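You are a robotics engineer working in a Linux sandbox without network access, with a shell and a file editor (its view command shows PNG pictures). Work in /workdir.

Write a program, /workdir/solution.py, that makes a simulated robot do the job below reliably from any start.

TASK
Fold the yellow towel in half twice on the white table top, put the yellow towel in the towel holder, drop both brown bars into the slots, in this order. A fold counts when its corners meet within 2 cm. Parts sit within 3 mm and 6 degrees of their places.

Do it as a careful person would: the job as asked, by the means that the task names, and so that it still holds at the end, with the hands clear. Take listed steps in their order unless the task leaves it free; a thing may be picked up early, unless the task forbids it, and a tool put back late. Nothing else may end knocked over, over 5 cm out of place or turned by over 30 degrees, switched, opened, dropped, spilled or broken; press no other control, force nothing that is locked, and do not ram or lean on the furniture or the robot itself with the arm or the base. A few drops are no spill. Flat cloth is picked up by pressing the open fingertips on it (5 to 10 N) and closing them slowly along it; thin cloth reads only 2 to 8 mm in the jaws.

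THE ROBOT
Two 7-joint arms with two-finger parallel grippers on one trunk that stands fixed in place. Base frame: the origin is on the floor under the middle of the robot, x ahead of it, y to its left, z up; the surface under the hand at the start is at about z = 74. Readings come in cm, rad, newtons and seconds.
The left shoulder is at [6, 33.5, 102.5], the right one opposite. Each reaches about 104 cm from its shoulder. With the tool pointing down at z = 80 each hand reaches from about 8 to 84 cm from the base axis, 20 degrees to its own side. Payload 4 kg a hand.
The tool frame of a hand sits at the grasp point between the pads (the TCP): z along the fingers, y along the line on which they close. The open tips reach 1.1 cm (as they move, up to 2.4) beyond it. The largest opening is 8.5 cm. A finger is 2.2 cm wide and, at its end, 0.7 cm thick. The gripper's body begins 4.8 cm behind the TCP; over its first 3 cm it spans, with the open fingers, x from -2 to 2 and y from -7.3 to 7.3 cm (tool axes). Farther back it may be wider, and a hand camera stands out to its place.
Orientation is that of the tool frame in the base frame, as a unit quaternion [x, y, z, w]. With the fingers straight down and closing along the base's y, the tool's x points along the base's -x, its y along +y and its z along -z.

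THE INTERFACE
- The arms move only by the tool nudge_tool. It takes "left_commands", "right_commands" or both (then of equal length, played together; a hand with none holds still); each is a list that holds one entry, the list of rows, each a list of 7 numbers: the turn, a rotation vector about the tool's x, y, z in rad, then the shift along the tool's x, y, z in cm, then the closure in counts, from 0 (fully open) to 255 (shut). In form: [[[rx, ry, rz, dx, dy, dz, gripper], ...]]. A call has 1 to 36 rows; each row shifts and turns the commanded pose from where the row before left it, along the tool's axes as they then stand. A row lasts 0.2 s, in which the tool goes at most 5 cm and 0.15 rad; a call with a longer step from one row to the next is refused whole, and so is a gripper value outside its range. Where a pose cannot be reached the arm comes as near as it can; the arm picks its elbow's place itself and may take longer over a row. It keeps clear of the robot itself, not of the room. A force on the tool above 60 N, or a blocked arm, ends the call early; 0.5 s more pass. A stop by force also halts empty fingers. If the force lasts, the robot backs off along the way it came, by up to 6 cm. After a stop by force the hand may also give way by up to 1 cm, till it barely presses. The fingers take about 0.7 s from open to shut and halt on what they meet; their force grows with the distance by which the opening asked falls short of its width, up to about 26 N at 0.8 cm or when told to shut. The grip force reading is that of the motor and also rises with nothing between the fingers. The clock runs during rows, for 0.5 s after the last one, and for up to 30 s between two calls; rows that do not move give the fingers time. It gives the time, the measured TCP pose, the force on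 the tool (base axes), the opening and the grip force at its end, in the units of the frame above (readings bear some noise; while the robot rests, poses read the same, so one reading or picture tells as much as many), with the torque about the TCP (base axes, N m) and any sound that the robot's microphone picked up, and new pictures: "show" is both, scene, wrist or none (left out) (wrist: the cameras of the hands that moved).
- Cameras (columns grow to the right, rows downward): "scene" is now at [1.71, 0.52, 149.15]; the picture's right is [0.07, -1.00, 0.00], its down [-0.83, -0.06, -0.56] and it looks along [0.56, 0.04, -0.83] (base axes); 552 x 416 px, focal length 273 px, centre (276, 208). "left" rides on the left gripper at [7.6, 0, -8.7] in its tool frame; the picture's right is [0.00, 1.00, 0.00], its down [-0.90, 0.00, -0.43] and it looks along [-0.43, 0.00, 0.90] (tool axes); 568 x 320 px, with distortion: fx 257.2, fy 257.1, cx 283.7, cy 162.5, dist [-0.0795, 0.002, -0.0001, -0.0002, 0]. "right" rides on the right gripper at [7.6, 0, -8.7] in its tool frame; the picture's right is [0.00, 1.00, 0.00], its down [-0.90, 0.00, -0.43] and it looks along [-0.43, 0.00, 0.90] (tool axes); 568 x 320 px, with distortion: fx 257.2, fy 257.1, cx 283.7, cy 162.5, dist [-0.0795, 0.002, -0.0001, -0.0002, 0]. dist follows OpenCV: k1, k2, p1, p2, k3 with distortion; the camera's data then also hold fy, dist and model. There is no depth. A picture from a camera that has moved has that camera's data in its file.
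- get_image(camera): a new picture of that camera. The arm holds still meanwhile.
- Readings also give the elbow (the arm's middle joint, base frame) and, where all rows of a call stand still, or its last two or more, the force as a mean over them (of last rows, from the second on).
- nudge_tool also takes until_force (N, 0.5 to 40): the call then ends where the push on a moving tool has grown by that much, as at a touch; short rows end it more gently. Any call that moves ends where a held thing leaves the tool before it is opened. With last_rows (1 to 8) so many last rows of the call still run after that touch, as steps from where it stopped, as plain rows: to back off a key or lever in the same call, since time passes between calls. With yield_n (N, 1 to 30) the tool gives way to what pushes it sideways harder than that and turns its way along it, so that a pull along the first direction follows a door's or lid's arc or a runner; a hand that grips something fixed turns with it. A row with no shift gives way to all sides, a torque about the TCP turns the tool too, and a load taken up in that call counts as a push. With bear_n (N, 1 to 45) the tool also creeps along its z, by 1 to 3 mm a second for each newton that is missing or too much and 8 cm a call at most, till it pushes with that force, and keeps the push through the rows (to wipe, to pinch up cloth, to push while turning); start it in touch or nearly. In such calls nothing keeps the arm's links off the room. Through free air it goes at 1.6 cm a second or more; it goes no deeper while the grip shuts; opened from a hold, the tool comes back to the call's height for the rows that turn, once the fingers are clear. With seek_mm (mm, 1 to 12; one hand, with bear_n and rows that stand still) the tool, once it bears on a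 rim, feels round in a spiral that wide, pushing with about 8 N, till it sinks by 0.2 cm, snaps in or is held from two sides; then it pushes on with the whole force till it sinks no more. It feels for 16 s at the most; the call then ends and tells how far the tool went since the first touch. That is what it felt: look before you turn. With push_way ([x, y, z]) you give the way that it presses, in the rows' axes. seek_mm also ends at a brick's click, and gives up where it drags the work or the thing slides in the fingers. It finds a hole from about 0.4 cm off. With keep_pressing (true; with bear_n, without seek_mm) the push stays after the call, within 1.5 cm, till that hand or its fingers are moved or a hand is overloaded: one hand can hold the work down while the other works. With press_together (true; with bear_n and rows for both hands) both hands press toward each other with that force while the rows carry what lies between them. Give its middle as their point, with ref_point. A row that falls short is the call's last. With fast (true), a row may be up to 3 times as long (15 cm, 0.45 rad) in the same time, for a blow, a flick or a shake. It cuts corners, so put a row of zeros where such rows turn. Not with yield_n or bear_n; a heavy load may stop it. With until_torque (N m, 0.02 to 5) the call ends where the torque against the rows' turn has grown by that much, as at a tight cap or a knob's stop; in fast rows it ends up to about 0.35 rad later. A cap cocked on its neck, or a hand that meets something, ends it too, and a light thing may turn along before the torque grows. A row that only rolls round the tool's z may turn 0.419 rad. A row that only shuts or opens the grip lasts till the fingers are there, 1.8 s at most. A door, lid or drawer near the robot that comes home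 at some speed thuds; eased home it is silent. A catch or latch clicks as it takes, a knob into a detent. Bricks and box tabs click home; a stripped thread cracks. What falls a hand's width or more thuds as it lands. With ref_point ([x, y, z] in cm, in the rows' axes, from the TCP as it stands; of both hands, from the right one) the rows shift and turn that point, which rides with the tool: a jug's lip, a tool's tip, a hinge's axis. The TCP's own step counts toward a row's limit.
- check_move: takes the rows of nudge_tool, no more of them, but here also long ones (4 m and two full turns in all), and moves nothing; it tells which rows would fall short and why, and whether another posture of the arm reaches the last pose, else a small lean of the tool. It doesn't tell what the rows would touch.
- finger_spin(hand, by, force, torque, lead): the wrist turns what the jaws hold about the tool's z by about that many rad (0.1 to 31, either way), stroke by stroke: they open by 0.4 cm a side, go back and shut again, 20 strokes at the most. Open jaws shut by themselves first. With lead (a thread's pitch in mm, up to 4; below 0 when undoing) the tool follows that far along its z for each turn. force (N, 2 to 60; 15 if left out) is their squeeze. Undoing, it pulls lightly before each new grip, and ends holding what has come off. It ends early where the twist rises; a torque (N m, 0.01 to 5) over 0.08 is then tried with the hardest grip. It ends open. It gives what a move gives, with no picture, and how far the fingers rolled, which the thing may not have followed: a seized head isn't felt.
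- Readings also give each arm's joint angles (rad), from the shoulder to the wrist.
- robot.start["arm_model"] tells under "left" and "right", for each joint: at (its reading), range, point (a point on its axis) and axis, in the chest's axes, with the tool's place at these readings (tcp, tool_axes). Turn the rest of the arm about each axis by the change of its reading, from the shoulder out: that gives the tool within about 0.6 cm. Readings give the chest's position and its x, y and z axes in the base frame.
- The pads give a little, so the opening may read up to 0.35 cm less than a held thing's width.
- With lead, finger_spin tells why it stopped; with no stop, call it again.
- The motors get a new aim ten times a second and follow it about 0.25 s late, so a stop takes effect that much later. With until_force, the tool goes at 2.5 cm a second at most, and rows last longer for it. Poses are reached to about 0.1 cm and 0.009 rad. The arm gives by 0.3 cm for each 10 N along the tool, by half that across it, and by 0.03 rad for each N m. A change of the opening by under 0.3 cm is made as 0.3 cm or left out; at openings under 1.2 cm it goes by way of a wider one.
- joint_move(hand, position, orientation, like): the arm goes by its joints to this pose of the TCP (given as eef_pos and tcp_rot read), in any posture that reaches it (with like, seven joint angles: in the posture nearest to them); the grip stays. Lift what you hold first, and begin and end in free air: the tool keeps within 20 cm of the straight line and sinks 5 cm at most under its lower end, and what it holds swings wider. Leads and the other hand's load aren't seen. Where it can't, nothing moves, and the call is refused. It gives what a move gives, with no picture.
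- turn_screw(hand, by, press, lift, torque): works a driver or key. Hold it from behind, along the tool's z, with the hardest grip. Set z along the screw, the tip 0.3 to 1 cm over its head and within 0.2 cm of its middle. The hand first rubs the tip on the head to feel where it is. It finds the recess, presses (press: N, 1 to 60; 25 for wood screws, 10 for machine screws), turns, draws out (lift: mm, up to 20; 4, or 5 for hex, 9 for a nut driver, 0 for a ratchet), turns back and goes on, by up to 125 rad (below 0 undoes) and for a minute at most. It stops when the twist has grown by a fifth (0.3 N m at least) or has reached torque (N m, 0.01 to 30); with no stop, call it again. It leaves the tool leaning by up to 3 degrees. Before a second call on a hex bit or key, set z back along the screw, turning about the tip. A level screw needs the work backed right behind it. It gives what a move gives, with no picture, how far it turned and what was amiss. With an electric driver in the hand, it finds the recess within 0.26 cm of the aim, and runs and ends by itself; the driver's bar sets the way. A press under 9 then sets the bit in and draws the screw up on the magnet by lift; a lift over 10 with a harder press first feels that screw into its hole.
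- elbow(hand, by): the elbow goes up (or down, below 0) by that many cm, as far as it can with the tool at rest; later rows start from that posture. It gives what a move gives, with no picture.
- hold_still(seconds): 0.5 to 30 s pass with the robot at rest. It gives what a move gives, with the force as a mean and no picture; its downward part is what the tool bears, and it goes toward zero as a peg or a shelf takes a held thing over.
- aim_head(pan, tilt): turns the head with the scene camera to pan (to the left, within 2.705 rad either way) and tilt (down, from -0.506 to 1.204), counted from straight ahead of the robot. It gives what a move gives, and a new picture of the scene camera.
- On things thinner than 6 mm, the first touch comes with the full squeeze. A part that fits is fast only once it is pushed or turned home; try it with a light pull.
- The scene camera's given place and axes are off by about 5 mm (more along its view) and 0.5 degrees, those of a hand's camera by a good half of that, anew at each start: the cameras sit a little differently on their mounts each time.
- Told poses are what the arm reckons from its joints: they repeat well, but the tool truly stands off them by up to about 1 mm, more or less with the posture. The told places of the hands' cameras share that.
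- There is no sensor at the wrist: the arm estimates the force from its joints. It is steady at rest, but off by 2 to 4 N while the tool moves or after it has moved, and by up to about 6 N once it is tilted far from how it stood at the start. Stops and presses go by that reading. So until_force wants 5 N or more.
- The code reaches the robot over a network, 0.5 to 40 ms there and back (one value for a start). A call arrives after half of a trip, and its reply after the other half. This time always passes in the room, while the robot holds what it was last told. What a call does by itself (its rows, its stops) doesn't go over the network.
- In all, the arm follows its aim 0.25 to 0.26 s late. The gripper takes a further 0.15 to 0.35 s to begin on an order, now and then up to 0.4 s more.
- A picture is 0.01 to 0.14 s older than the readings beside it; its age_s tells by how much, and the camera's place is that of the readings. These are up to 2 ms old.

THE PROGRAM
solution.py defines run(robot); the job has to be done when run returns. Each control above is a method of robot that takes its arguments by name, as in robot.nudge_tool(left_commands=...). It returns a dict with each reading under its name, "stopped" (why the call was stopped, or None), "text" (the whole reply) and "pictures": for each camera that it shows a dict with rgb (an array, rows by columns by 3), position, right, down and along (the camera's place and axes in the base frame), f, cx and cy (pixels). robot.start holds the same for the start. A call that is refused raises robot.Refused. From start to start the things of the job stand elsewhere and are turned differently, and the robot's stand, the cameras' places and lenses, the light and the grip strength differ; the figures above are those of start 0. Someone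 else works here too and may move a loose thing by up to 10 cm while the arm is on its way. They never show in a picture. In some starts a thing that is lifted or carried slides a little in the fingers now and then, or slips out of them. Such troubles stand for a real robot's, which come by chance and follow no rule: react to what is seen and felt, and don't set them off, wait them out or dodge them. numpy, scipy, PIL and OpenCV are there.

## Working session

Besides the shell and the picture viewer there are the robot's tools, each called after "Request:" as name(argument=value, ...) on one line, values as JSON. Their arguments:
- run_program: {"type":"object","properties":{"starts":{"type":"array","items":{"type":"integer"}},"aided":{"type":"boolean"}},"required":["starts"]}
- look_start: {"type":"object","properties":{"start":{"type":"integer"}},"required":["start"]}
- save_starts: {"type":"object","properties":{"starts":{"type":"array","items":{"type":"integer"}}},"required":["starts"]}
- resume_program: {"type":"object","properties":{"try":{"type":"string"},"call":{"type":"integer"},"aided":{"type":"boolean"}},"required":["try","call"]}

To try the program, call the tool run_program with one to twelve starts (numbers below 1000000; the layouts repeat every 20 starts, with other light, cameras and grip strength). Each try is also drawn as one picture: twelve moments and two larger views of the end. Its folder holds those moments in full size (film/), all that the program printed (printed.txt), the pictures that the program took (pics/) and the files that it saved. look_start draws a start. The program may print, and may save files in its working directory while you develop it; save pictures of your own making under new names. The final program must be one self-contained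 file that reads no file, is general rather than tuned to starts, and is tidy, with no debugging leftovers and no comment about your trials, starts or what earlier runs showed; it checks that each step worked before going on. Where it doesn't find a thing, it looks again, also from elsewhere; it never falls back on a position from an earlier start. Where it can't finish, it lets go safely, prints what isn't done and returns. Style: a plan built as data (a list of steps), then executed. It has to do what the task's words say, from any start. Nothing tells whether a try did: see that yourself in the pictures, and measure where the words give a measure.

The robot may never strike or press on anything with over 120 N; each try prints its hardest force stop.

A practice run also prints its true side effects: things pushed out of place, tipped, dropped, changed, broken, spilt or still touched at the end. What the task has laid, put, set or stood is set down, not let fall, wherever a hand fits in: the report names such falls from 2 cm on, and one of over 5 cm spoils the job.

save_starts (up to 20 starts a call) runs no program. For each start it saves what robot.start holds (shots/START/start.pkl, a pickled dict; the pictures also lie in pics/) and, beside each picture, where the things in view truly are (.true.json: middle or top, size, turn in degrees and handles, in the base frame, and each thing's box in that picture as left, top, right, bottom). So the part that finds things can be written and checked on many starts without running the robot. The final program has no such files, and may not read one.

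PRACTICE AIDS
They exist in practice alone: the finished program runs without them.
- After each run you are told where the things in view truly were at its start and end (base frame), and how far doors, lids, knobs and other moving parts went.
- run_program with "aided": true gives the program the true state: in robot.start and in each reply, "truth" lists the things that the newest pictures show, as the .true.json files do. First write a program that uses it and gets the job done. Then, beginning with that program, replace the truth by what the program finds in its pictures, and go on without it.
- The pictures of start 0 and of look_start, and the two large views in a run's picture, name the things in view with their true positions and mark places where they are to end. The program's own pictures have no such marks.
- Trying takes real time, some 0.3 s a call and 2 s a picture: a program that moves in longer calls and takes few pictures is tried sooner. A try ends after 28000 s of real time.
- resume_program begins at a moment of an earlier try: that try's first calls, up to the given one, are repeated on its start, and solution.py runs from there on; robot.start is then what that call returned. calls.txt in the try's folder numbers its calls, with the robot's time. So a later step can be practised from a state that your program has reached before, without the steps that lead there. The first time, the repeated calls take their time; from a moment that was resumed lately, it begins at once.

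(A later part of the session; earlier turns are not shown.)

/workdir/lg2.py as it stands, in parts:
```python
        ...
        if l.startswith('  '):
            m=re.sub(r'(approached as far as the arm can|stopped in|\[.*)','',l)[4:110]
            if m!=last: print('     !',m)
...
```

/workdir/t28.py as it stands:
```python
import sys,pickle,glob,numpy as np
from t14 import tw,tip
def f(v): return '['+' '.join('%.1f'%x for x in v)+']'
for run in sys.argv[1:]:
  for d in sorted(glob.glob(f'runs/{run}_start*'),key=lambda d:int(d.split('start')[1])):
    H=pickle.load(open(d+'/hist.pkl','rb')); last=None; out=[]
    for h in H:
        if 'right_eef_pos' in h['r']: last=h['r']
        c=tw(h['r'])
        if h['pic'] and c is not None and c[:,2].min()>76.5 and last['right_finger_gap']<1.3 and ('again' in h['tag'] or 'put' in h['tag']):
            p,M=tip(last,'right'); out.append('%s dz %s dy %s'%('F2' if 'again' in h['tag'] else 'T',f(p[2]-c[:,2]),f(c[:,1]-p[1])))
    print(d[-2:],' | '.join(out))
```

```bash
cd /workdir && for s in 92 98 102; do echo == $s; sed -n '/set one bar/,$p' runs/071_start$s/log.txt | grep -v "holder \[\|PRINT.*stopped" | cut -c1-100 | sed 's/; the commanded.*//; s/stopped in //'; done; python3 t28.py 071 | cut -c1-60,115-; grep -h "out of reach" runs/071*/log.txt | cut -c6-90 | sed 's/^[0-9]* //' | sort | uniq -c
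```

```text
== 92
#97 t=202 set one bar into its slots
 #107 bar right [8.3,-64.3,75.0] err [0.21,0.02,0.0] -0.3 slope 0 tilt 0 
   #113 STOP row 18 (right hand): the held thing left the tool
 #129 bar left [-0.7,-32.5,75.0] err [0.01,0.13,0.0] 0.1 slope 0 tilt 0 
   #141 STOP row 5 (left hand): the force on the tool changed by as much as was asked; th
   #142 STOP row 3 (left hand): it sank and bears again, or is held from two sides; the c
 #161 bar left [6.1,0.1,80.1] err [-0.01,0.05,0.04] 0.4 slope 5 tilt 5 
 #169 bar left [6.1,0.1,80.1] err [-0.0,0.04,-0.08] 0.3 slope 5 tilt 5 
 #188 bar left [-1.4,-30.6,75.0] err [0.05,0.03,0.0] -0.2 slope 0 tilt 0 
   #200 STOP row 11 (left hand): the force on the tool changed by as much as was asked; t
   #201 STOP row 3 (left hand): it sank and bears again, or is held from two sides; the c
 #214 bar left [6.0,-0.1,79.0] err [0.05,0.03,-0.14] 0.3 slope -0 tilt 0 
#214 t=362 set the other bar into its slots
 #230 bar right [-3.2,-71.1,75.0] err [0.23,-0.0,0.0] 0.3 slope 0 tilt 0 
   #236 STOP row 9 (right hand): the held thing left the tool
 #248 bar left [6.0,-0.1,79.0] err [0.04,0.05,0.1] 0.3 slope 1 tilt 0 
 #259 bar right [-2.9,-59.1,75.0] err [0.29,-0.11,0.0] -0.5 slope 0 tilt 0 
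   #264 STOP row 3 (right hand): the held thing left the tool
 #276 bar left [6.0,-0.1,79.0] err [0.04,0.05,-0.02] 0.3 slope 0 tilt 0 
 #287 bar right [-3.0,-59.1,75.0] err [0.24,-0.15,0.0] -0.1 slope 0 tilt 0 
  PRINT set the other bar into its slots: the bar is not in the fingers
 #303 bar left [6.0,-0.1,79.0] err [0.05,0.02,-0.08] 0.4 slope 0 tilt 0 
 #314 bar right [-5.0,-67.4,75.0] err [0.19,-0.08,0.0] -0.4 slope 0 tilt 0 
 #333 bar left [-1.6,-30.1,75.0] err [0.06,0.09,0.0] -0.1 slope 0 tilt 0 
   #339 STOP row 9 (left hand): the held thing left the tool
 #352 bar left [6.0,-0.1,79.0] err [0.03,0.03,-0.02] 0.3 slope -0 tilt 0 
 #365 bar left [-0.9,-18.6,76.7] err [0.03,0.01,-0.03] 0.0 slope 10 tilt 89 ROLLED
 #373 bar left [-0.9,-18.6,76.7] err [0.02,-0.04,0.14] 0.0 slope 10 tilt 89 ROLLED
 #392 bar left [-1.7,-30.3,74.9] err [0.03,0.04,0.1] -0.0 slope 0 tilt 90 ROLLED
 #419 bar left [-1.6,-30.3,75.0] err [-0.18,0.01,0.0] -0.4 slope 0 tilt 180 
   #431 STOP row 11 (left hand): the force on the tool changed by as much as was asked; t
   #432 STOP row 3 (left hand): it sank and bears again, or is held from two sides; the c
 #445 bar left [-6.0,0.0,79.0] err [-0.02,0.04,0.15] -0.1 slope 0 tilt 180 
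 #452 bar left [6.0,-0.2,79.0] err [0.03,0.09,0.04] 0.3 slope 0 tilt 0 
#452 t=683 take the hands away
  PRINT Done.
== 98
#97 t=202 set one bar into its slots
 #107 bar right [9.7,-63.5,75.0] err [-0.18,0.05,0.0] -0.2 slope 0 tilt 0 
   #113 STOP row 8 (right hand): the held thing left the tool
 #129 bar right [9.0,-54.5,75.0] err [-0.16,0.03,0.0] 0.7 slope 0 tilt 0 
 #148 bar left [7.1,-30.6,75.0] err [-0.06,0.09,0.0] 0.2 slope 0 tilt 0 
   #153 STOP row 4 (left hand): the held thing left the tool
 #169 bar left [7.3,-30.7,75.0] err [-0.03,0.13,0.0] 0.1 slope 0 tilt 0 
   #181 STOP row 11 (left hand): the force on the tool changed by as much as was asked; t
   #182 STOP row 3 (left hand): it sank and bears again, or is held from two sides; the c
 #195 bar left [5.9,0.1,79.0] err [0.0,0.04,0.12] 0.0 slope -0 tilt 0 
#195 t=338 set the other bar into its slots
 #213 bar right [8.7,-70.7,75.0] err [-0.14,0.01,0.0] 0.5 slope 0 tilt 0 
   #219 STOP row 4 (right hand): the held thing left the tool
 #231 bar left [5.9,0.1,79.0] err [-0.02,0.1,0.19] 0.1 slope -0 tilt 0 
 #242 bar right [8.6,-68.0,75.0] err [-0.13,0.01,0.0] 0.1 slope 0 tilt 0 
   #248 STOP row 5 (right hand): the held thing left the tool
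 #260 bar left [5.9,0.1,79.0] err [-0.03,0.09,0.03] 0.1 slope -0 tilt 0 
 #271 bar right [8.5,-62.3,75.0] err [-0.19,0.11,0.0] 0.7 slope 0 tilt 0 
   #277 STOP row 9 (right hand): the held thing left the tool
 #289 bar left [5.9,0.1,79.0] err [0.0,0.04,0.02] 0.1 slope -0 tilt 0 
 #300 bar left [11.5,-46.0,74.9] err [-0.07,0.08,0.1] -0.2 slope 0 tilt 90 ROLLED
   #305 STOP row 3 (left hand): the held thing left the tool
 #318 bar left [5.9,0.1,79.0] err [0.0,0.11,0.08] 0.1 slope -0 tilt 0 
 #328 bar left [11.5,-46.1,74.9] err [-0.06,0.02,0.1] 0.2 slope 0 tilt 90 ROLLED
 #355 bar left [11.5,-46.1,74.9] err [-4.75,15.57,0.1] 47.2 slope 0 tilt 90 
   #367 STOP row 11 (left hand): the force on the tool changed by as much as was asked; t
 #381 bar left [6.0,0.0,79.0] err [-0.06,0.09,0.06] 0.4 slope -0 tilt 0 
 #388 bar left [-6.0,0.0,79.0] err [-0.08,0.14,0.03] -0.4 slope -0 tilt 180 
#388 t=619 take the hands away
  PRINT Done.
== 102
#101 t=214 set one bar into its slots
 #111 bar right [15.0,-62.4,75.0] err [-0.18,0.2,0.0] -0.1 slope 0 tilt 0 
  PRINT set one bar into its slots: the bar is not in the fingers
 #131 bar right [9.8,-58.5,75.0] err [-0.26,0.19,0.0] 0.6 slope 0 tilt 0 
 #150 bar left [7.0,-30.7,75.0] err [-0.1,0.05,0.0] -0.1 slope 0 tilt 0 
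 #175 bar left [6.0,-0.2,79.0] err [-0.02,0.15,-0.08] -0.1 slope -1 tilt 0 
#175 t=317 set the other bar into its slots
 #185 bar right [-1.5,-74.1,75.0] err [-0.1,0.2,0.0] -0.3 slope 0 tilt 0 
 #204 bar left [7.0,-30.8,75.0] err [-0.11,0.11,0.0] -0.2 slope 0 tilt 0 
 #229 bar left [6.1,-0.2,79.0] err [-0.03,0.09,0.11] -0.2 slope -0 tilt 0 
 #236 bar left [-6.0,0.0,79.0] err [-0.05,0.06,0.0] 0.0 slope 0 tilt 0 
#236 t=403 take the hands away
  PRINT Done.
92 F2 dz [13.2 13.2 13.4 13.3] dy [2.2 -1.7 -1.5 1.9] | T dz1 6.9 6.6] dy [2.8 1.3 1.8 2.4]
93 F2 dz [13.3 13.1 13.4 13.3] dy [2.0 -1.3 -1.1 1.7] | T dz1 6.9 6.7] dy [2.1 1.1 1.3 1.9]
94 F2 dz [13.5 13.3 13.5 13.5] dy [0.6 -1.5 -1.3 0.4] | T dz5 6.9 6.7] dy [2.3 1.4 1.6 2.1]
95 F2 dz [13.3 13.3 13.4 13.4] dy [1.8 -1.8 -1.6 1.5] | T dz.6 6.8 6.6] dy [2.4 0.5 1.9 2.3]
96 F2 dz [13.2 13.2 13.5 13.6] dy [0.3 -1.4 -0.7 -0.1] | T d9.1 8.7 8.5] dy [1.6 0.5 0.8 1.4]
97 F2 dz [13.2 13.2 13.4 13.3] dy [0.5 -1.1 -0.9 0.2] | T dz.3 6.8 6.6] dy [2.2 1.2 1.5 2.0]
98 F2 dz [13.2 13.3 13.4 13.6] dy [0.2 -1.6 -1.4 0.0] | T dz8.1 7.3 6.9] dy [1.3 -0.2 0.4 1.3]
99 F2 dz [13.3 13.2 13.4 13.4] dy [1.8 -2.0 -1.7 1.7] | T dz5 7.0 6.8] dy [2.3 1.2 1.5 2.1]
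00 F2 dz [13.2 13.1 13.4 13.3] dy [2.3 -2.0 -1.8 1.9] | T dz0 6.4 6.4] dy [2.6 1.0 2.2 2.4]
01 F2 dz [13.4 13.3 13.4 13.3] dy [1.0 -0.8 -0.6 0.8] | T dz.7 7.0 6.7] dy [3.0 0.8 1.8 2.3]
02 F2 dz [13.4 13.3 13.3 13.3] dy [1.3 -2.0 -1.8 1.0] | T dz2 6.6 6.1] dy [2.8 1.5 1.8 2.7]
03 F2 dz [13.2 12.9 13.3 13.3] dy [2.1 -3.1 -2.0 1.8] | T dz.2 6.9 6.6] dy [2.3 1.6 1.7 2.1]
     12 left hand out of reach, approached as far as the arm can: row 1
      1 left hand out of reach, approached as far as the arm can: row 1 (row 1: the arm wo
      1 left hand out of reach, approached as far as the arm can: row 3 (row 3: joint 4 at
```

View /workdir/runs/071_start93/film.png

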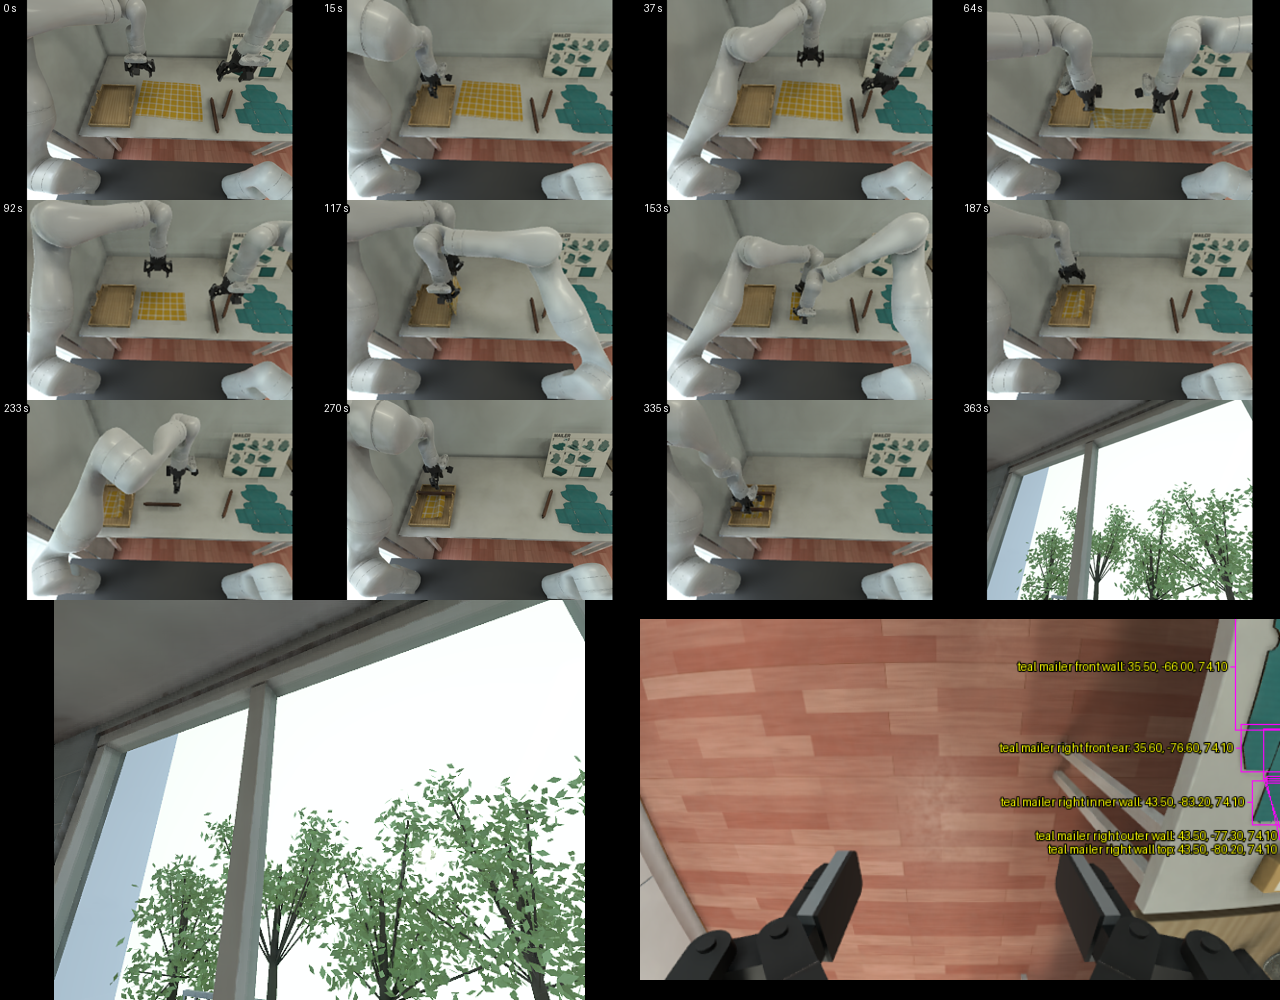

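```bash
cd /workdir && cat build.sh && wc -l src/*.py && cat src/a_base.py src/b_view.py
```

```text
#!/bin/bash
cd /workdir; cat src/a_base.py src/b_view.py src/c_find.py src/d_rig.py src/e_job.py src/f_plan.py > final.py
if [ "$1" = final ]; then cp final.py solution.py; else cat final.py src/z_dbg.py $1 > solution.py; fi
    79 src/a_base.py
    78 src/b_view.py
   222 src/c_find.py
   146 src/d_rig.py
   532 src/e_job.py
   503 src/e_job_old.py
   530 src/e_job_wide.py
    46 src/f_plan.py
     4 src/lays.py
    11 src/r1.py
     1 src/var.py
     7 src/x1.py
    18 src/x10.py
    64 src/x11.py
     5 src/x12.py
    14 src/x13.py
     8 src/x14.py
    13 src/x15.py
    22 src/x16.py
    11 src/x17.py
    28 src/x2.py
    12 src/x3.py
    25 src/x4b.py
     6 src/x5.py
    40 src/x6.py
    81 src/x7.py
    61 src/x7_old.py
    26 src/x8.py
    10 src/x9.py
    71 src/z_dbg.py
  2674 total
"""Folds the yellow towel twice, lays it in the towel holder and sets both bars into the holder's slots.

Lengths are in cm, angles in rad, places in the robot's base frame.
"""
from collections import namedtuple
from contextlib import suppress
from functools import cached_property, partial

import cv2
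import numpy as np
from scipy.ndimage import gaussian_filter, gaussian_filter1d, maximum_filter1d
from scipy.optimize import least_squares
from scipy.spatial.transform import Rotation

X, Y, Z = np.eye(3)
QUARTER = np.pi / 2
HANDS = ("left", "right")

TABLE = 74.0
TOWEL_WIDTH, TOWEL_LENGTH = 30.0, 42.0
HOLDER_SIZE = (30.6, 23.6)
HOLDER_FLOOR, HOLDER_RIM, SLOT_BOTTOM, SLOT_TOP = TABLE + 0.8, TABLE + 3.0, TABLE + 4.0, TABLE + 6.0
SLOT_OFFSET = 6.0
BAR_LENGTH, BAR_WIDTH, BAR_HEIGHT = 24.2, 1.8, 2.0

Place = namedtuple("Place", "middle angle slope", defaults=[0.0])
Pose = namedtuple("Pose", "point axes gap")


class Trouble(Exception):
    """Something did not come out as planned."""


def require(condition, complaint):
    if not condition:
        raise Trouble(complaint)


# ---------------------------------------------------------------- geometry

def unit(v):
    return v / np.linalg.norm(v)


def turn(vector):
    return cv2.Rodrigues(np.asarray(vector, float))[0]


def turn_between(axes, goal):
    return Rotation.from_matrix(axes.T @ goal).as_rotvec()


def way(angle):
    return np.array([np.cos(angle), np.sin(angle), 0.0])


def heading(v):
    return np.arctan2(v[1], v[0])


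def at(point, z):
    return np.array([point[0], point[1], z], float)


def apart(a, b):
    return np.hypot(a[0] - b[0], a[1] - b[1])


def steps(count):
    return np.linspace(0, 1, count + 1)[1:]


def eased(count):
    return (1 - np.cos(np.pi * steps(count))) / 2


def blend(a, b, share):
    return a + (b - a) * share


# ---------------------------------------------------------------- pictures

MOUNT_PLAY = np.array([0.005] * 3 + [0.3] * 3)


class View:
    """A picture and its camera. `mount` corrects the camera's pose: a turn and a shift in its own axes."""

    def __init__(self, picture, mount=np.zeros(6)):
        self.picture, self.mount = picture, mount
        axes = np.column_stack([picture[k] for k in ("right", "down", "along")])
        self.axes = axes @ turn(mount[:3])
        self.eye = np.array(picture["position"]) + axes @ mount[3:]
        self.focal = np.array([picture["f"], picture.get("fy", picture["f"])])
        self.centre = np.array([picture["cx"], picture["cy"]])
        self.dist = np.array(picture.get("dist", np.zeros(5)), float)

    def remounted(self, mount):
        view = View(self.picture, mount)
        view.balanced = self.balanced
        return view

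    def bend(self, flat):
        r2 = np.minimum((flat ** 2).sum(-1, keepdims=True), 3.0)
        return 1 + self.dist[0] * r2 + self.dist[1] * r2 ** 2

    def pixels(self, points):
        local = (points - self.eye) @ self.axes
        flat = local[..., :2] / np.maximum(local[..., 2:], 1e-3)
        return flat * self.bend(flat) * self.focal + self.centre

    def on_plane(self, pixels, z):
        flat = bent = (pixels - self.centre) / self.focal
        for _ in range(12):
            flat = bent / self.bend(flat)
        rays = flat @ self.axes[:, :2].T + self.axes[:, 2]
        return self.eye + rays * ((z - self.eye[2]) / rays[..., 2])[..., None]

    @cached_property
    def balanced(self):
        """The picture in units of the table's white, with NaN on the black fingers."""
        rgb = np.asarray(self.picture["rgb"], np.float32) + 4
        soft = cv2.blur(rgb, (7, 7))
        red, yellow, light = hues(soft)
        grey = (abs(red) < 0.15) & (abs(red + yellow) < 0.22) & (soft.max(-1) < 250)
        grey &= light > np.percentile(light, 75) - 0.6
        white = np.median(soft[grey], 0) if grey.sum() > 200 else np.full(3, np.percentile(soft, 90))
        red, _, light = hues(soft / white)
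        black = cv2.morphologyEx(np.uint8((light < -1.2) & (red < 0.1)), cv2.MORPH_OPEN, disc(3))
        return np.where(cv2.dilate(black, disc(9))[..., None], np.nan, rgb / white).astype(np.float32)

    def colours(self, points):
        uv = self.pixels(points).astype(np.float32)
        return cv2.remap(self.balanced, uv[..., 0], uv[..., 1], cv2.INTER_LINEAR, borderValue=(np.nan,) * 3)


def hues(rgb):
    """Redness, yellowness and lightness; the first two hardly change in a shadow."""
    r, g, b = np.moveaxis(np.log(rgb), -1, 0)
    return r - g, g - b, g


def disc(radius):
    return cv2.getStructuringElement(cv2.MORPH_ELLIPSE, (2 * int(radius) + 1,) * 2)


def grid(middle, half, step):
    ticks = np.arange(-half, half, step)
    return middle + ticks[:, None, None] * X + ticks[None, :, None] * Y


def cloth_mask(rgb, step):
    """The towel's yellow checks, with the pale stripes between them filled in."""
    red, yellow, _ = hues(rgb)
    checks = cv2.morphologyEx(np.uint8((yellow > 0.55) & (yellow > 2 * red)), cv2.MORPH_OPEN, disc(0.25 / step))
    return cv2.morphologyEx(checks, cv2.MORPH_CLOSE, np.ones((int(2.4 / step) | 1,) * 2, np.uint8))
```

```bash
cd /workdir && cat src/c_find.py
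```

```text
# ---------------------------------------------------------------- finding the towel

def cloth_patch(view, near, radius):
    """The points of the largest patch of yellow cloth, or None."""
    step = 0.3
    points = grid(near, radius, step)
    count, labels, stats, _ = cv2.connectedComponentsWithStats(cloth_mask(view.colours(points), step))
    if count < 2 or stats[1:, cv2.CC_STAT_AREA].max() * step ** 2 < 100:
        return None
    return points[labels == 1 + stats[1:, cv2.CC_STAT_AREA].argmax()]


def spot_towel(view):
    """The towel's rough middle, or None."""
    patch = cloth_patch(view, at((60, 0), TABLE), 60)
    return None if patch is None else patch.mean(0)


def hem_points(view, patch, normal):
    """Where the cloth gives way to the table along one side of a patch."""
    step, along = 0.04, np.cross(Z, normal)
    stations = np.arange((patch @ along).min() + 1, (patch @ along).max() - 1, 0.15)
    across = (patch @ normal).max() + np.arange(-5, 2.4, step)
    points = at((0, 0), patch[0, 2]) + stations[:, None, None] * along + across[:, None] * normal
    _, yellow, light = hues(gaussian_filter(view.colours(points), (1.5, 3, 0), truncate=2))
    drop = -np.gradient(yellow, step, axis=1)
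    peaks = (drop > 0.17) & (drop == maximum_filter1d(np.nan_to_num(drop), 13)) & (yellow > 0.08)
    peaks[:, -15:] = False
    rows, outermost = np.arange(len(stations)), len(across) - 16 - peaks[:, -16::-1].argmax(1)
    beyond = rows, outermost + 14
    on_table = (yellow[beyond] < 0.2) & (light[beyond] > np.nanmedian(light) - 0.45)
    return points[rows, outermost][peaks.any(1) & on_table]


def towel_corners(view, near, z):
    """The corners of the towel's outline (far left, near left, near right, far right), or None."""
    patch = cloth_patch(view, at(near, z), 38)
    if patch is None:
        return None
    angle = (np.radians(cv2.minAreaRect(np.float32(patch[:, :2]))[2]) + np.pi / 4) % QUARTER - np.pi / 4
    lines = []
    for side in range(4):
        hem = hem_points(view, patch, way(angle + side * QUARTER))
        if len(hem) < 25:
            return None
        dx, dy, x, y = cv2.fitLine(np.float32(hem[:, :2]), cv2.DIST_L1, 0, 0.001, 0.001).ravel()
        lines.append([dy, -dx, dx * y - dy * x])
    corners = np.cross(lines, np.roll(lines, -1, 0))
    return np.array([at(c[:2] / c[2], TABLE) for c in corners])


def side_lengths(corners):
    """Lengths of the left, near, right and far sides."""
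    return np.linalg.norm(corners - np.roll(corners, -1, 0), axis=1)


def cloth_areas(view, corners, margin):
    """The areas of yellow cloth that show within and beyond an outline, widened by a margin."""
    step = 0.3
    points = grid(corners.mean(0), 34, step)
    inward = np.cross(Z, np.roll(corners, -1, 0) - corners) / side_lengths(corners)[:, None]
    within = ((points[..., None, :] - corners) * inward).sum(-1).min(-1) > -margin
    cloth = cloth_mask(view.colours(points), step)
    return cloth[within].sum() * step ** 2, cloth[~within].sum() * step ** 2


# ---------------------------------------------------------------- finding the holder

Wall = namedtuple("Wall", "normal distance spans")

WALLS = ([Wall(s * X, HOLDER_SIZE[0] / 2, [(-11.3, 11.3)]) for s in (1, -1)]
         + [Wall(s * Y, HOLDER_SIZE[1] / 2, [(-14.8, -9.5), (-2.0, 2.0), (9.5, 14.8)]) for s in (1, -1)])


def best_box(mask, points, size, margin, angles):
    """The score and the place of the box that best covers a mask and has a clear margin round it."""
    step = points[1, 0, 0] - points[0, 0, 0]
    reach = int((np.hypot(*size) / 2 + margin) / step) + 1
    u, v = np.mgrid[-reach:reach + 1, -reach:reach + 1] * step
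    best = (-np.inf, None)
    for angle in angles:
        c, s, _ = way(angle)
        out = np.maximum(abs(u * c + v * s) - size[0] / 2, abs(v * c - u * s) - size[1] / 2)
        inside, ring = out <= 0, (out > 0) & (out <= margin)
        score = cv2.filter2D(mask, -1, inside / inside.sum() - ring / ring.sum(), borderType=cv2.BORDER_CONSTANT)
        if score.max() > best[0]:
            best = (score.max(), Place(at(points[np.unravel_index(score.argmax(), score.shape)], TABLE), angle))
    return best


def spot_holder(view, near, radius):
    """The holder's rough place, or None."""
    step = 0.5
    points = grid(at(near, HOLDER_RIM - 1), radius + 20, step)
    rgb = view.colours(points)
    red, yellow, _ = hues(rgb)
    wood = (yellow > 0.16) & (red > 0.04) & (red < yellow)
    mask = np.float32(np.select([np.isnan(red), cloth_mask(rgb, step) > 0], [0.4, 0.5], wood))
    score, place = best_box(mask, points, HOLDER_SIZE, 2.0, np.radians(np.arange(-45, 46, 3)))
    return place if score > 0.3 else None


def wall_marks(view, place, reach):
    """Where wood gives way to table near the holder's outline: rows of (column, row, z, wall).

    Each stretch of the outline that is in view gives a mark, be it on a true edge or not.
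    """
    across = np.arange(-reach - 0.3, reach + 0.3, 0.02)
    marks = []
    for index, wall in enumerate(WALLS):
        normal = turn(Z * place.angle) @ wall.normal
        foot = place.middle + normal * wall.distance
        level = foot if (view.eye - foot) @ normal > 0 else at(foot, HOLDER_RIM)
        along = np.concatenate([np.linspace(a, b, int((b - a) / 0.3)) for a, b in wall.spans])
        edge = level + np.outer(along, np.cross(Z, normal))
        rgb = view.colours(edge[:, None] + across[:, None] * normal)
        warmth = rgb[..., 0] - rgb[..., 2]
        drop = np.nan_to_num(-gaussian_filter1d(warmth, 5, axis=1, order=1)[:, 15:-15])
        clear = np.isfinite(warmth).all(1) & (hues(rgb)[1] < 0.6).all(1) & (bar_mask(rgb).mean(1) < 0.4)
        pixels = view.pixels(edge + np.outer(across[15 + drop.argmax(1)], normal))[clear]
        marks.append(np.column_stack([pixels, np.tile([level[2], index], (len(pixels), 1))]))
    return np.vstack(marks)


def fit_holder(views, guess, calibrate=False):
    """Slides and turns the holder till its outline lies on the edges in the views of one camera.

    With `calibrate` the camera's mount is fitted too. Returns the place (None if it does not fit) and the mount.
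    """
    normals = np.array([wall.normal for wall in WALLS])
    distances = np.array([wall.distance for wall in WALLS])

    def unpack(p):
        return Place(at(p, TABLE), p[2]), (p[3:] if calibrate else views[0].mount)

    def gaps(p):
        place, mount = unpack(p)
        points = np.vstack([v.remounted(mount).on_plane(m[:, :2], m[:, 2]) for v, m in zip(views, marks)])
        return ((points - place.middle) @ turn(Z * place.angle) * normals[walls]).sum(1) - distances[walls]

    prior = fitted = np.r_[guess.middle[:2], guess.angle, np.zeros(6 if calibrate else 0)]
    play = np.r_[3, 3, 0.3, MOUNT_PLAY][:len(prior)]
    for reach in (1.4, 0.6, 0.6):
        place, mount = unpack(fitted)
        marks = [wall_marks(v.remounted(mount), place, reach) for v in views]
        walls = np.concatenate([m[:, 3] for m in marks]).astype(int)
        for loss, scale in (("soft_l1", reach / 4), ("cauchy", reach / 8)):
            fitted = least_squares(lambda p: np.r_[gaps(p), 0.05 * (p - prior) / play], fitted,
                                   x_scale=play, loss=loss, f_scale=scale).x
    place, mount = unpack(fitted)
    agree = abs(gaps(fitted)) < (0.15 if mount.any() else 0.8)
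    sound = all(agree[pair].sum() >= max(12, 0.7 * pair.sum()) for pair in (walls < 2, walls >= 2))
    return (place if sound else None), mount


def measure_holder(view, was):
    """The holder's exact place at or near where it was, or None."""
    place = fit_holder([view], was)[0] if view.mount.any() else None
    if place is None and (guess := spot_holder(view, was.middle, 14)):
        place, _ = fit_holder([view], guess)
    return place


# ---------------------------------------------------------------- finding the bars

SILHOUETTE_HEIGHT = 0.78 * BAR_HEIGHT       # the lit top shows better than the shaded sides


def bar_mask(rgb):
    red, yellow, light = hues(rgb)
    return (red > 0.1) & (red < 0.35) & (red > 0.9 * yellow) & (light < -0.55)


def spot_bars(view, near, radius):
    """The rough places of the bars that lie about at the height of `near`, the clearest first."""
    step = 0.4
    points = grid(near + Z * BAR_HEIGHT / 2, radius + 14, step)
    rgb = view.colours(points)
    red, yellow, _ = hues(rgb)
    floor = cv2.morphologyEx(np.uint8((red > 0.25) & (red > 1.5 * yellow)), cv2.MORPH_OPEN, disc(3 / step))
    mask = np.float32(np.select([np.isnan(red), floor > 0], [0.3, 0.0], bar_mask(rgb)))
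    places = []
    for _ in range(2):
        score, place = best_box(mask, points, (BAR_LENGTH - 0.7, BAR_WIDTH + 0.6), 1.6, np.radians(np.arange(-90, 90, 3)))
        if score < 0.4:
            break
        places.append(Place(at(place.middle, near[2]), place.angle))
        local = abs((points - place.middle) @ turn(Z * place.angle))
        mask[(local[..., 0] < BAR_LENGTH / 2 + 4) & (local[..., 1] < 2)] = 0
    return places


def bar_shadow(view, near):
    """The silhouette of the bar nearest to a point, cast on a level plane: its two ends, the one nearer to the
    camera first, and its width at that end."""
    step = 0.06
    guess = min(spot_bars(view, near, 12), key=lambda g: apart(g.middle, near), default=None)
    require(guess, "the bar is not where it was seen")
    middle, along = guess.middle + Z * BAR_HEIGHT / 2, way(guess.angle)
    points = grid(middle, 18, step)
    points = points[cv2.morphologyEx(np.uint8(bar_mask(view.colours(points))), cv2.MORPH_OPEN, disc(0.2 / step)) > 0]
    for band in (2.2, 1.7, 1.7):
        own = points[abs((points - middle) @ np.cross(Z, along)) < band]
        require(len(own) * step ** 2 > 10, "the bar is hidden")
        middle, along = own.mean(0), np.linalg.eigh(np.cov(own.T))[1][:, -1]
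    along *= np.sign((view.eye - middle) @ along)
    runs = (own - middle) @ along
    first, last = np.percentile(runs, [99.9, 0.1])
    return middle + np.outer([first, last], along), (abs(runs - first + 0.65) < 0.3).sum() * step ** 2 / 0.6


def measure_bar(above, beside, near):
    """A bar's place in space, from a view along it and one from its side, and whether it lies on its side."""
    (ends, tenon_width), (line, _) = bar_shadow(above, near), bar_shadow(beside, near)
    normal = np.cross(*(line - beside.eye))
    rays = ends - above.eye
    scales = (beside.eye - above.eye) @ normal / (rays @ normal)
    near_end, far_end = above.eye + rays * scales[:, None]
    along = unit(far_end - near_end)
    middle = near_end + along * BAR_LENGTH / 2 - Z * SILHOUETTE_HEIGHT
    return Place(middle, heading(along), np.arcsin(along[2])), tenon_width * scales[0] > 1.4
```

```bash
cd /workdir && cat src/d_rig.py
```

```text
# ---------------------------------------------------------------- moving the arms

DOWN = np.diag([-1.0, 1.0, -1.0])
SHOULDER = {"left": np.array([6.0, 33.5, 102.5]), "right": np.array([6.0, -33.5, 102.5])}
# The left elbow leans in, away from the wall, except where it must make room for the right arm.
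SWIVEL = {"left": np.radians(-22), "right": np.radians(-30)}
SWIVEL_OUT = np.radians(22)
WRIST_TO_TIP, WRIST_REACH = 33.35, 71.0
OPEN = 8.5


def tip_depth(gap):
    """How far the fingertips reach beyond the TCP at this opening."""
    return 2.4 - 5.715 * (1 - np.sqrt(1 - (gap / 11.43 - 0.1045) ** 2))


def tip_pose(hand, tip, yaw, gap, tilt=np.zeros(3), level=False):
    """Fingers down with their tips at a point, leaning as far as the reach needs.

    With `level` the hand leans only about the jaws' line, so that both fingertips stay at one height.
    """
    upright = turn(tilt) @ turn(Z * yaw) @ DOWN
    about = unit(np.cross(upright[:, 2], tip - SHOULDER[hand]))
    if level:
        about = upright[:, 1] * np.sign(upright[:, 1] @ about)
    for lean in np.radians(np.arange(0, 60, 0.25)):
        axes = turn(about * lean) @ upright
        if np.linalg.norm(tip - WRIST_TO_TIP * axes[:, 2] - SHOULDER[hand]) <= WRIST_REACH:
            break
    return Pose(tip - axes[:, 2] * tip_depth(gap), axes, gap)


class Arm:
    """The kinematics of one arm, used to choose its posture."""

    def __init__(self, model, chest):
        self.zero, self.limits = np.array(model["at"]), np.array(model["range"])
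        self.pivots, self.tcp = np.array(model["point"]) + chest, np.array(model["tcp"]) + chest
        self.joint_axes, self.tool_axes = np.array(model["axis"]), np.array(model["tool_axes"]).T

    def forward(self, joints):
        """The TCP, the tool's axes and the elbow's swivel about the line from shoulder to wrist."""
        axes, shift, pivots = np.eye(3), np.zeros(3), []
        for axis, pivot, angle in zip(self.joint_axes, self.pivots, joints - self.zero):
            pivots.append(axes @ pivot + shift)
            joint = turn(unit(axis) * angle)
            shift, axes = axes @ (pivot - joint @ pivot) + shift, axes @ joint
        line, elbow = unit(pivots[5] - pivots[1]), pivots[3] - pivots[1]
        left = unit(np.cross(Z, line))
        return axes @ self.tcp + shift, axes @ self.tool_axes, np.arctan2(elbow @ left, elbow @ np.cross(line, left))

    def joints_for(self, pose, swivel, guess):
        def misfit(joints):
            point, axes, now = self.forward(joints)
            return np.r_[point - pose.point, 30 * turn_between(axes, pose.axes), 10 * (now - swivel)]

        low, high = self.limits.T
        return least_squares(misfit, np.clip(guess, low + 0.05, high - 0.05), bounds=(low + 0.01, high - 0.01)).x


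class Rig:
    """The robot's controls, in terms of poses in the base frame."""

    def __init__(self, robot):
        self.robot, self.state = robot, robot.start
        self.arms = {h: Arm(robot.start["arm_model"][h], np.array(robot.start["chest position"])) for h in HANDS}
        self.mounts = {camera: np.zeros(6) for camera in (*HANDS, "scene")}

    def gap(self, hand):
        return self.state[hand + "_finger_gap"]

    def pose(self, hand, gap):
        """Where the hand is now, with this opening."""
        axes = Rotation.from_quat(self.state[hand + "_tcp_rot"]).as_matrix()
        return Pose(np.array(self.state[hand + "_eef_pos"], float), axes, gap)

    def tip(self, hand):
        point, axes, gap = self.pose(hand, self.gap(hand))
        return point + axes[:, 2] * tip_depth(min(gap, OPEN))

    def follow(self, path, stride=3.0, **options):
        """Goes through waypoints, each a dict of hand to Pose, in one row or more to each.

        Returns True if a move by feel ended early.
        """
        now = {hand: self.pose(hand, None) for hand in path[0]}
        rows = []
        for goal in path:
            legs = {h: (goal[h].point - now[h].point, turn_between(now[h].axes, goal[h].axes)) for h in now}
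            count = max(1, *(int(np.ceil(max(np.linalg.norm(s) / stride, np.linalg.norm(t) / 0.12))) for s, t in legs.values()))
            rows += [{h: Pose(now[h].point + s * share, now[h].axes @ turn(t * share), goal[h].gap)
                      for h, (s, t) in legs.items()} for share in steps(count)]
            now = goal
        for first in range(0, len(rows), 36):
            part = rows[first:first + 36]
            self.state = self.robot.nudge_tool(**{h + "_commands": [self.commands(h, part)] for h in now}, **options)
            stopped = self.state["stopped"]
            if stopped and options:
                return True
            require(not stopped, stopped)
            require(options or all(np.linalg.norm(self.pose(h, None).point - part[-1][h].point) < 1.5 for h in now),
                    "a hand fell short of its pose")
        return False

    def commands(self, hand, rows):
        commands, before = [], self.pose(hand, None)
        for pose in (row[hand] for row in rows):
            closure = np.clip(255 * (1 - pose.gap / OPEN), 0, 255)
            command = np.r_[turn_between(before.axes, pose.axes), (pose.point - before.point) @ before.axes, closure]
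            commands.append(np.round(command, 5).tolist())
            before = pose
        return commands

    def move(self, goal, stride=4.0, **options):
        return self.follow([goal], stride, **options)

    def fingers(self, hands, gaps, **options):
        return self.follow([{hand: self.pose(hand, gap) for hand in hands} for gap in gaps], **options)

    def shift(self, hands, offset, gap, stride=1.5, **options):
        poses = {hand: self.pose(hand, gap) for hand in hands}
        return self.move({hand: p._replace(point=p.point + offset) for hand, p in poses.items()}, stride, **options)

    def seat(self, hand, tip, yaw, gap=OPEN, swivel=None):
        """Goes through free air to a pose, in the posture with the elbow up and the wrist wound to `yaw`."""
        pose = tip_pose(hand, tip, yaw, gap)
        bearing, side = heading(tip - SHOULDER[hand]), np.sign(SHOULDER[hand][1])
        guess = [-side * bearing, 0.8, 0, 1.2, 0, 1.1, np.pi - side * (yaw - bearing)]
        self.state = self.robot.joint_move(
            hand=hand, position=pose.point.tolist(), orientation=Rotation.from_matrix(pose.axes).as_quat().tolist(),
            like=self.arms[hand].joints_for(pose, swivel or SWIVEL[hand], guess).tolist())
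        require(not self.state["stopped"], self.state["stopped"])
        if abs(self.gap(hand) - gap) > 1:
            self.fingers([hand], [gap])

    def raise_elbow(self, hand):
        try:
            self.state = self.robot.elbow(hand=hand, by=15)
        except self.robot.Refused:
            pass

    def look(self, camera):
        self.state = self.robot.hold_still(seconds=0.5)
        return View(self.robot.get_image(camera=camera)["pictures"][camera], self.mounts[camera])
```

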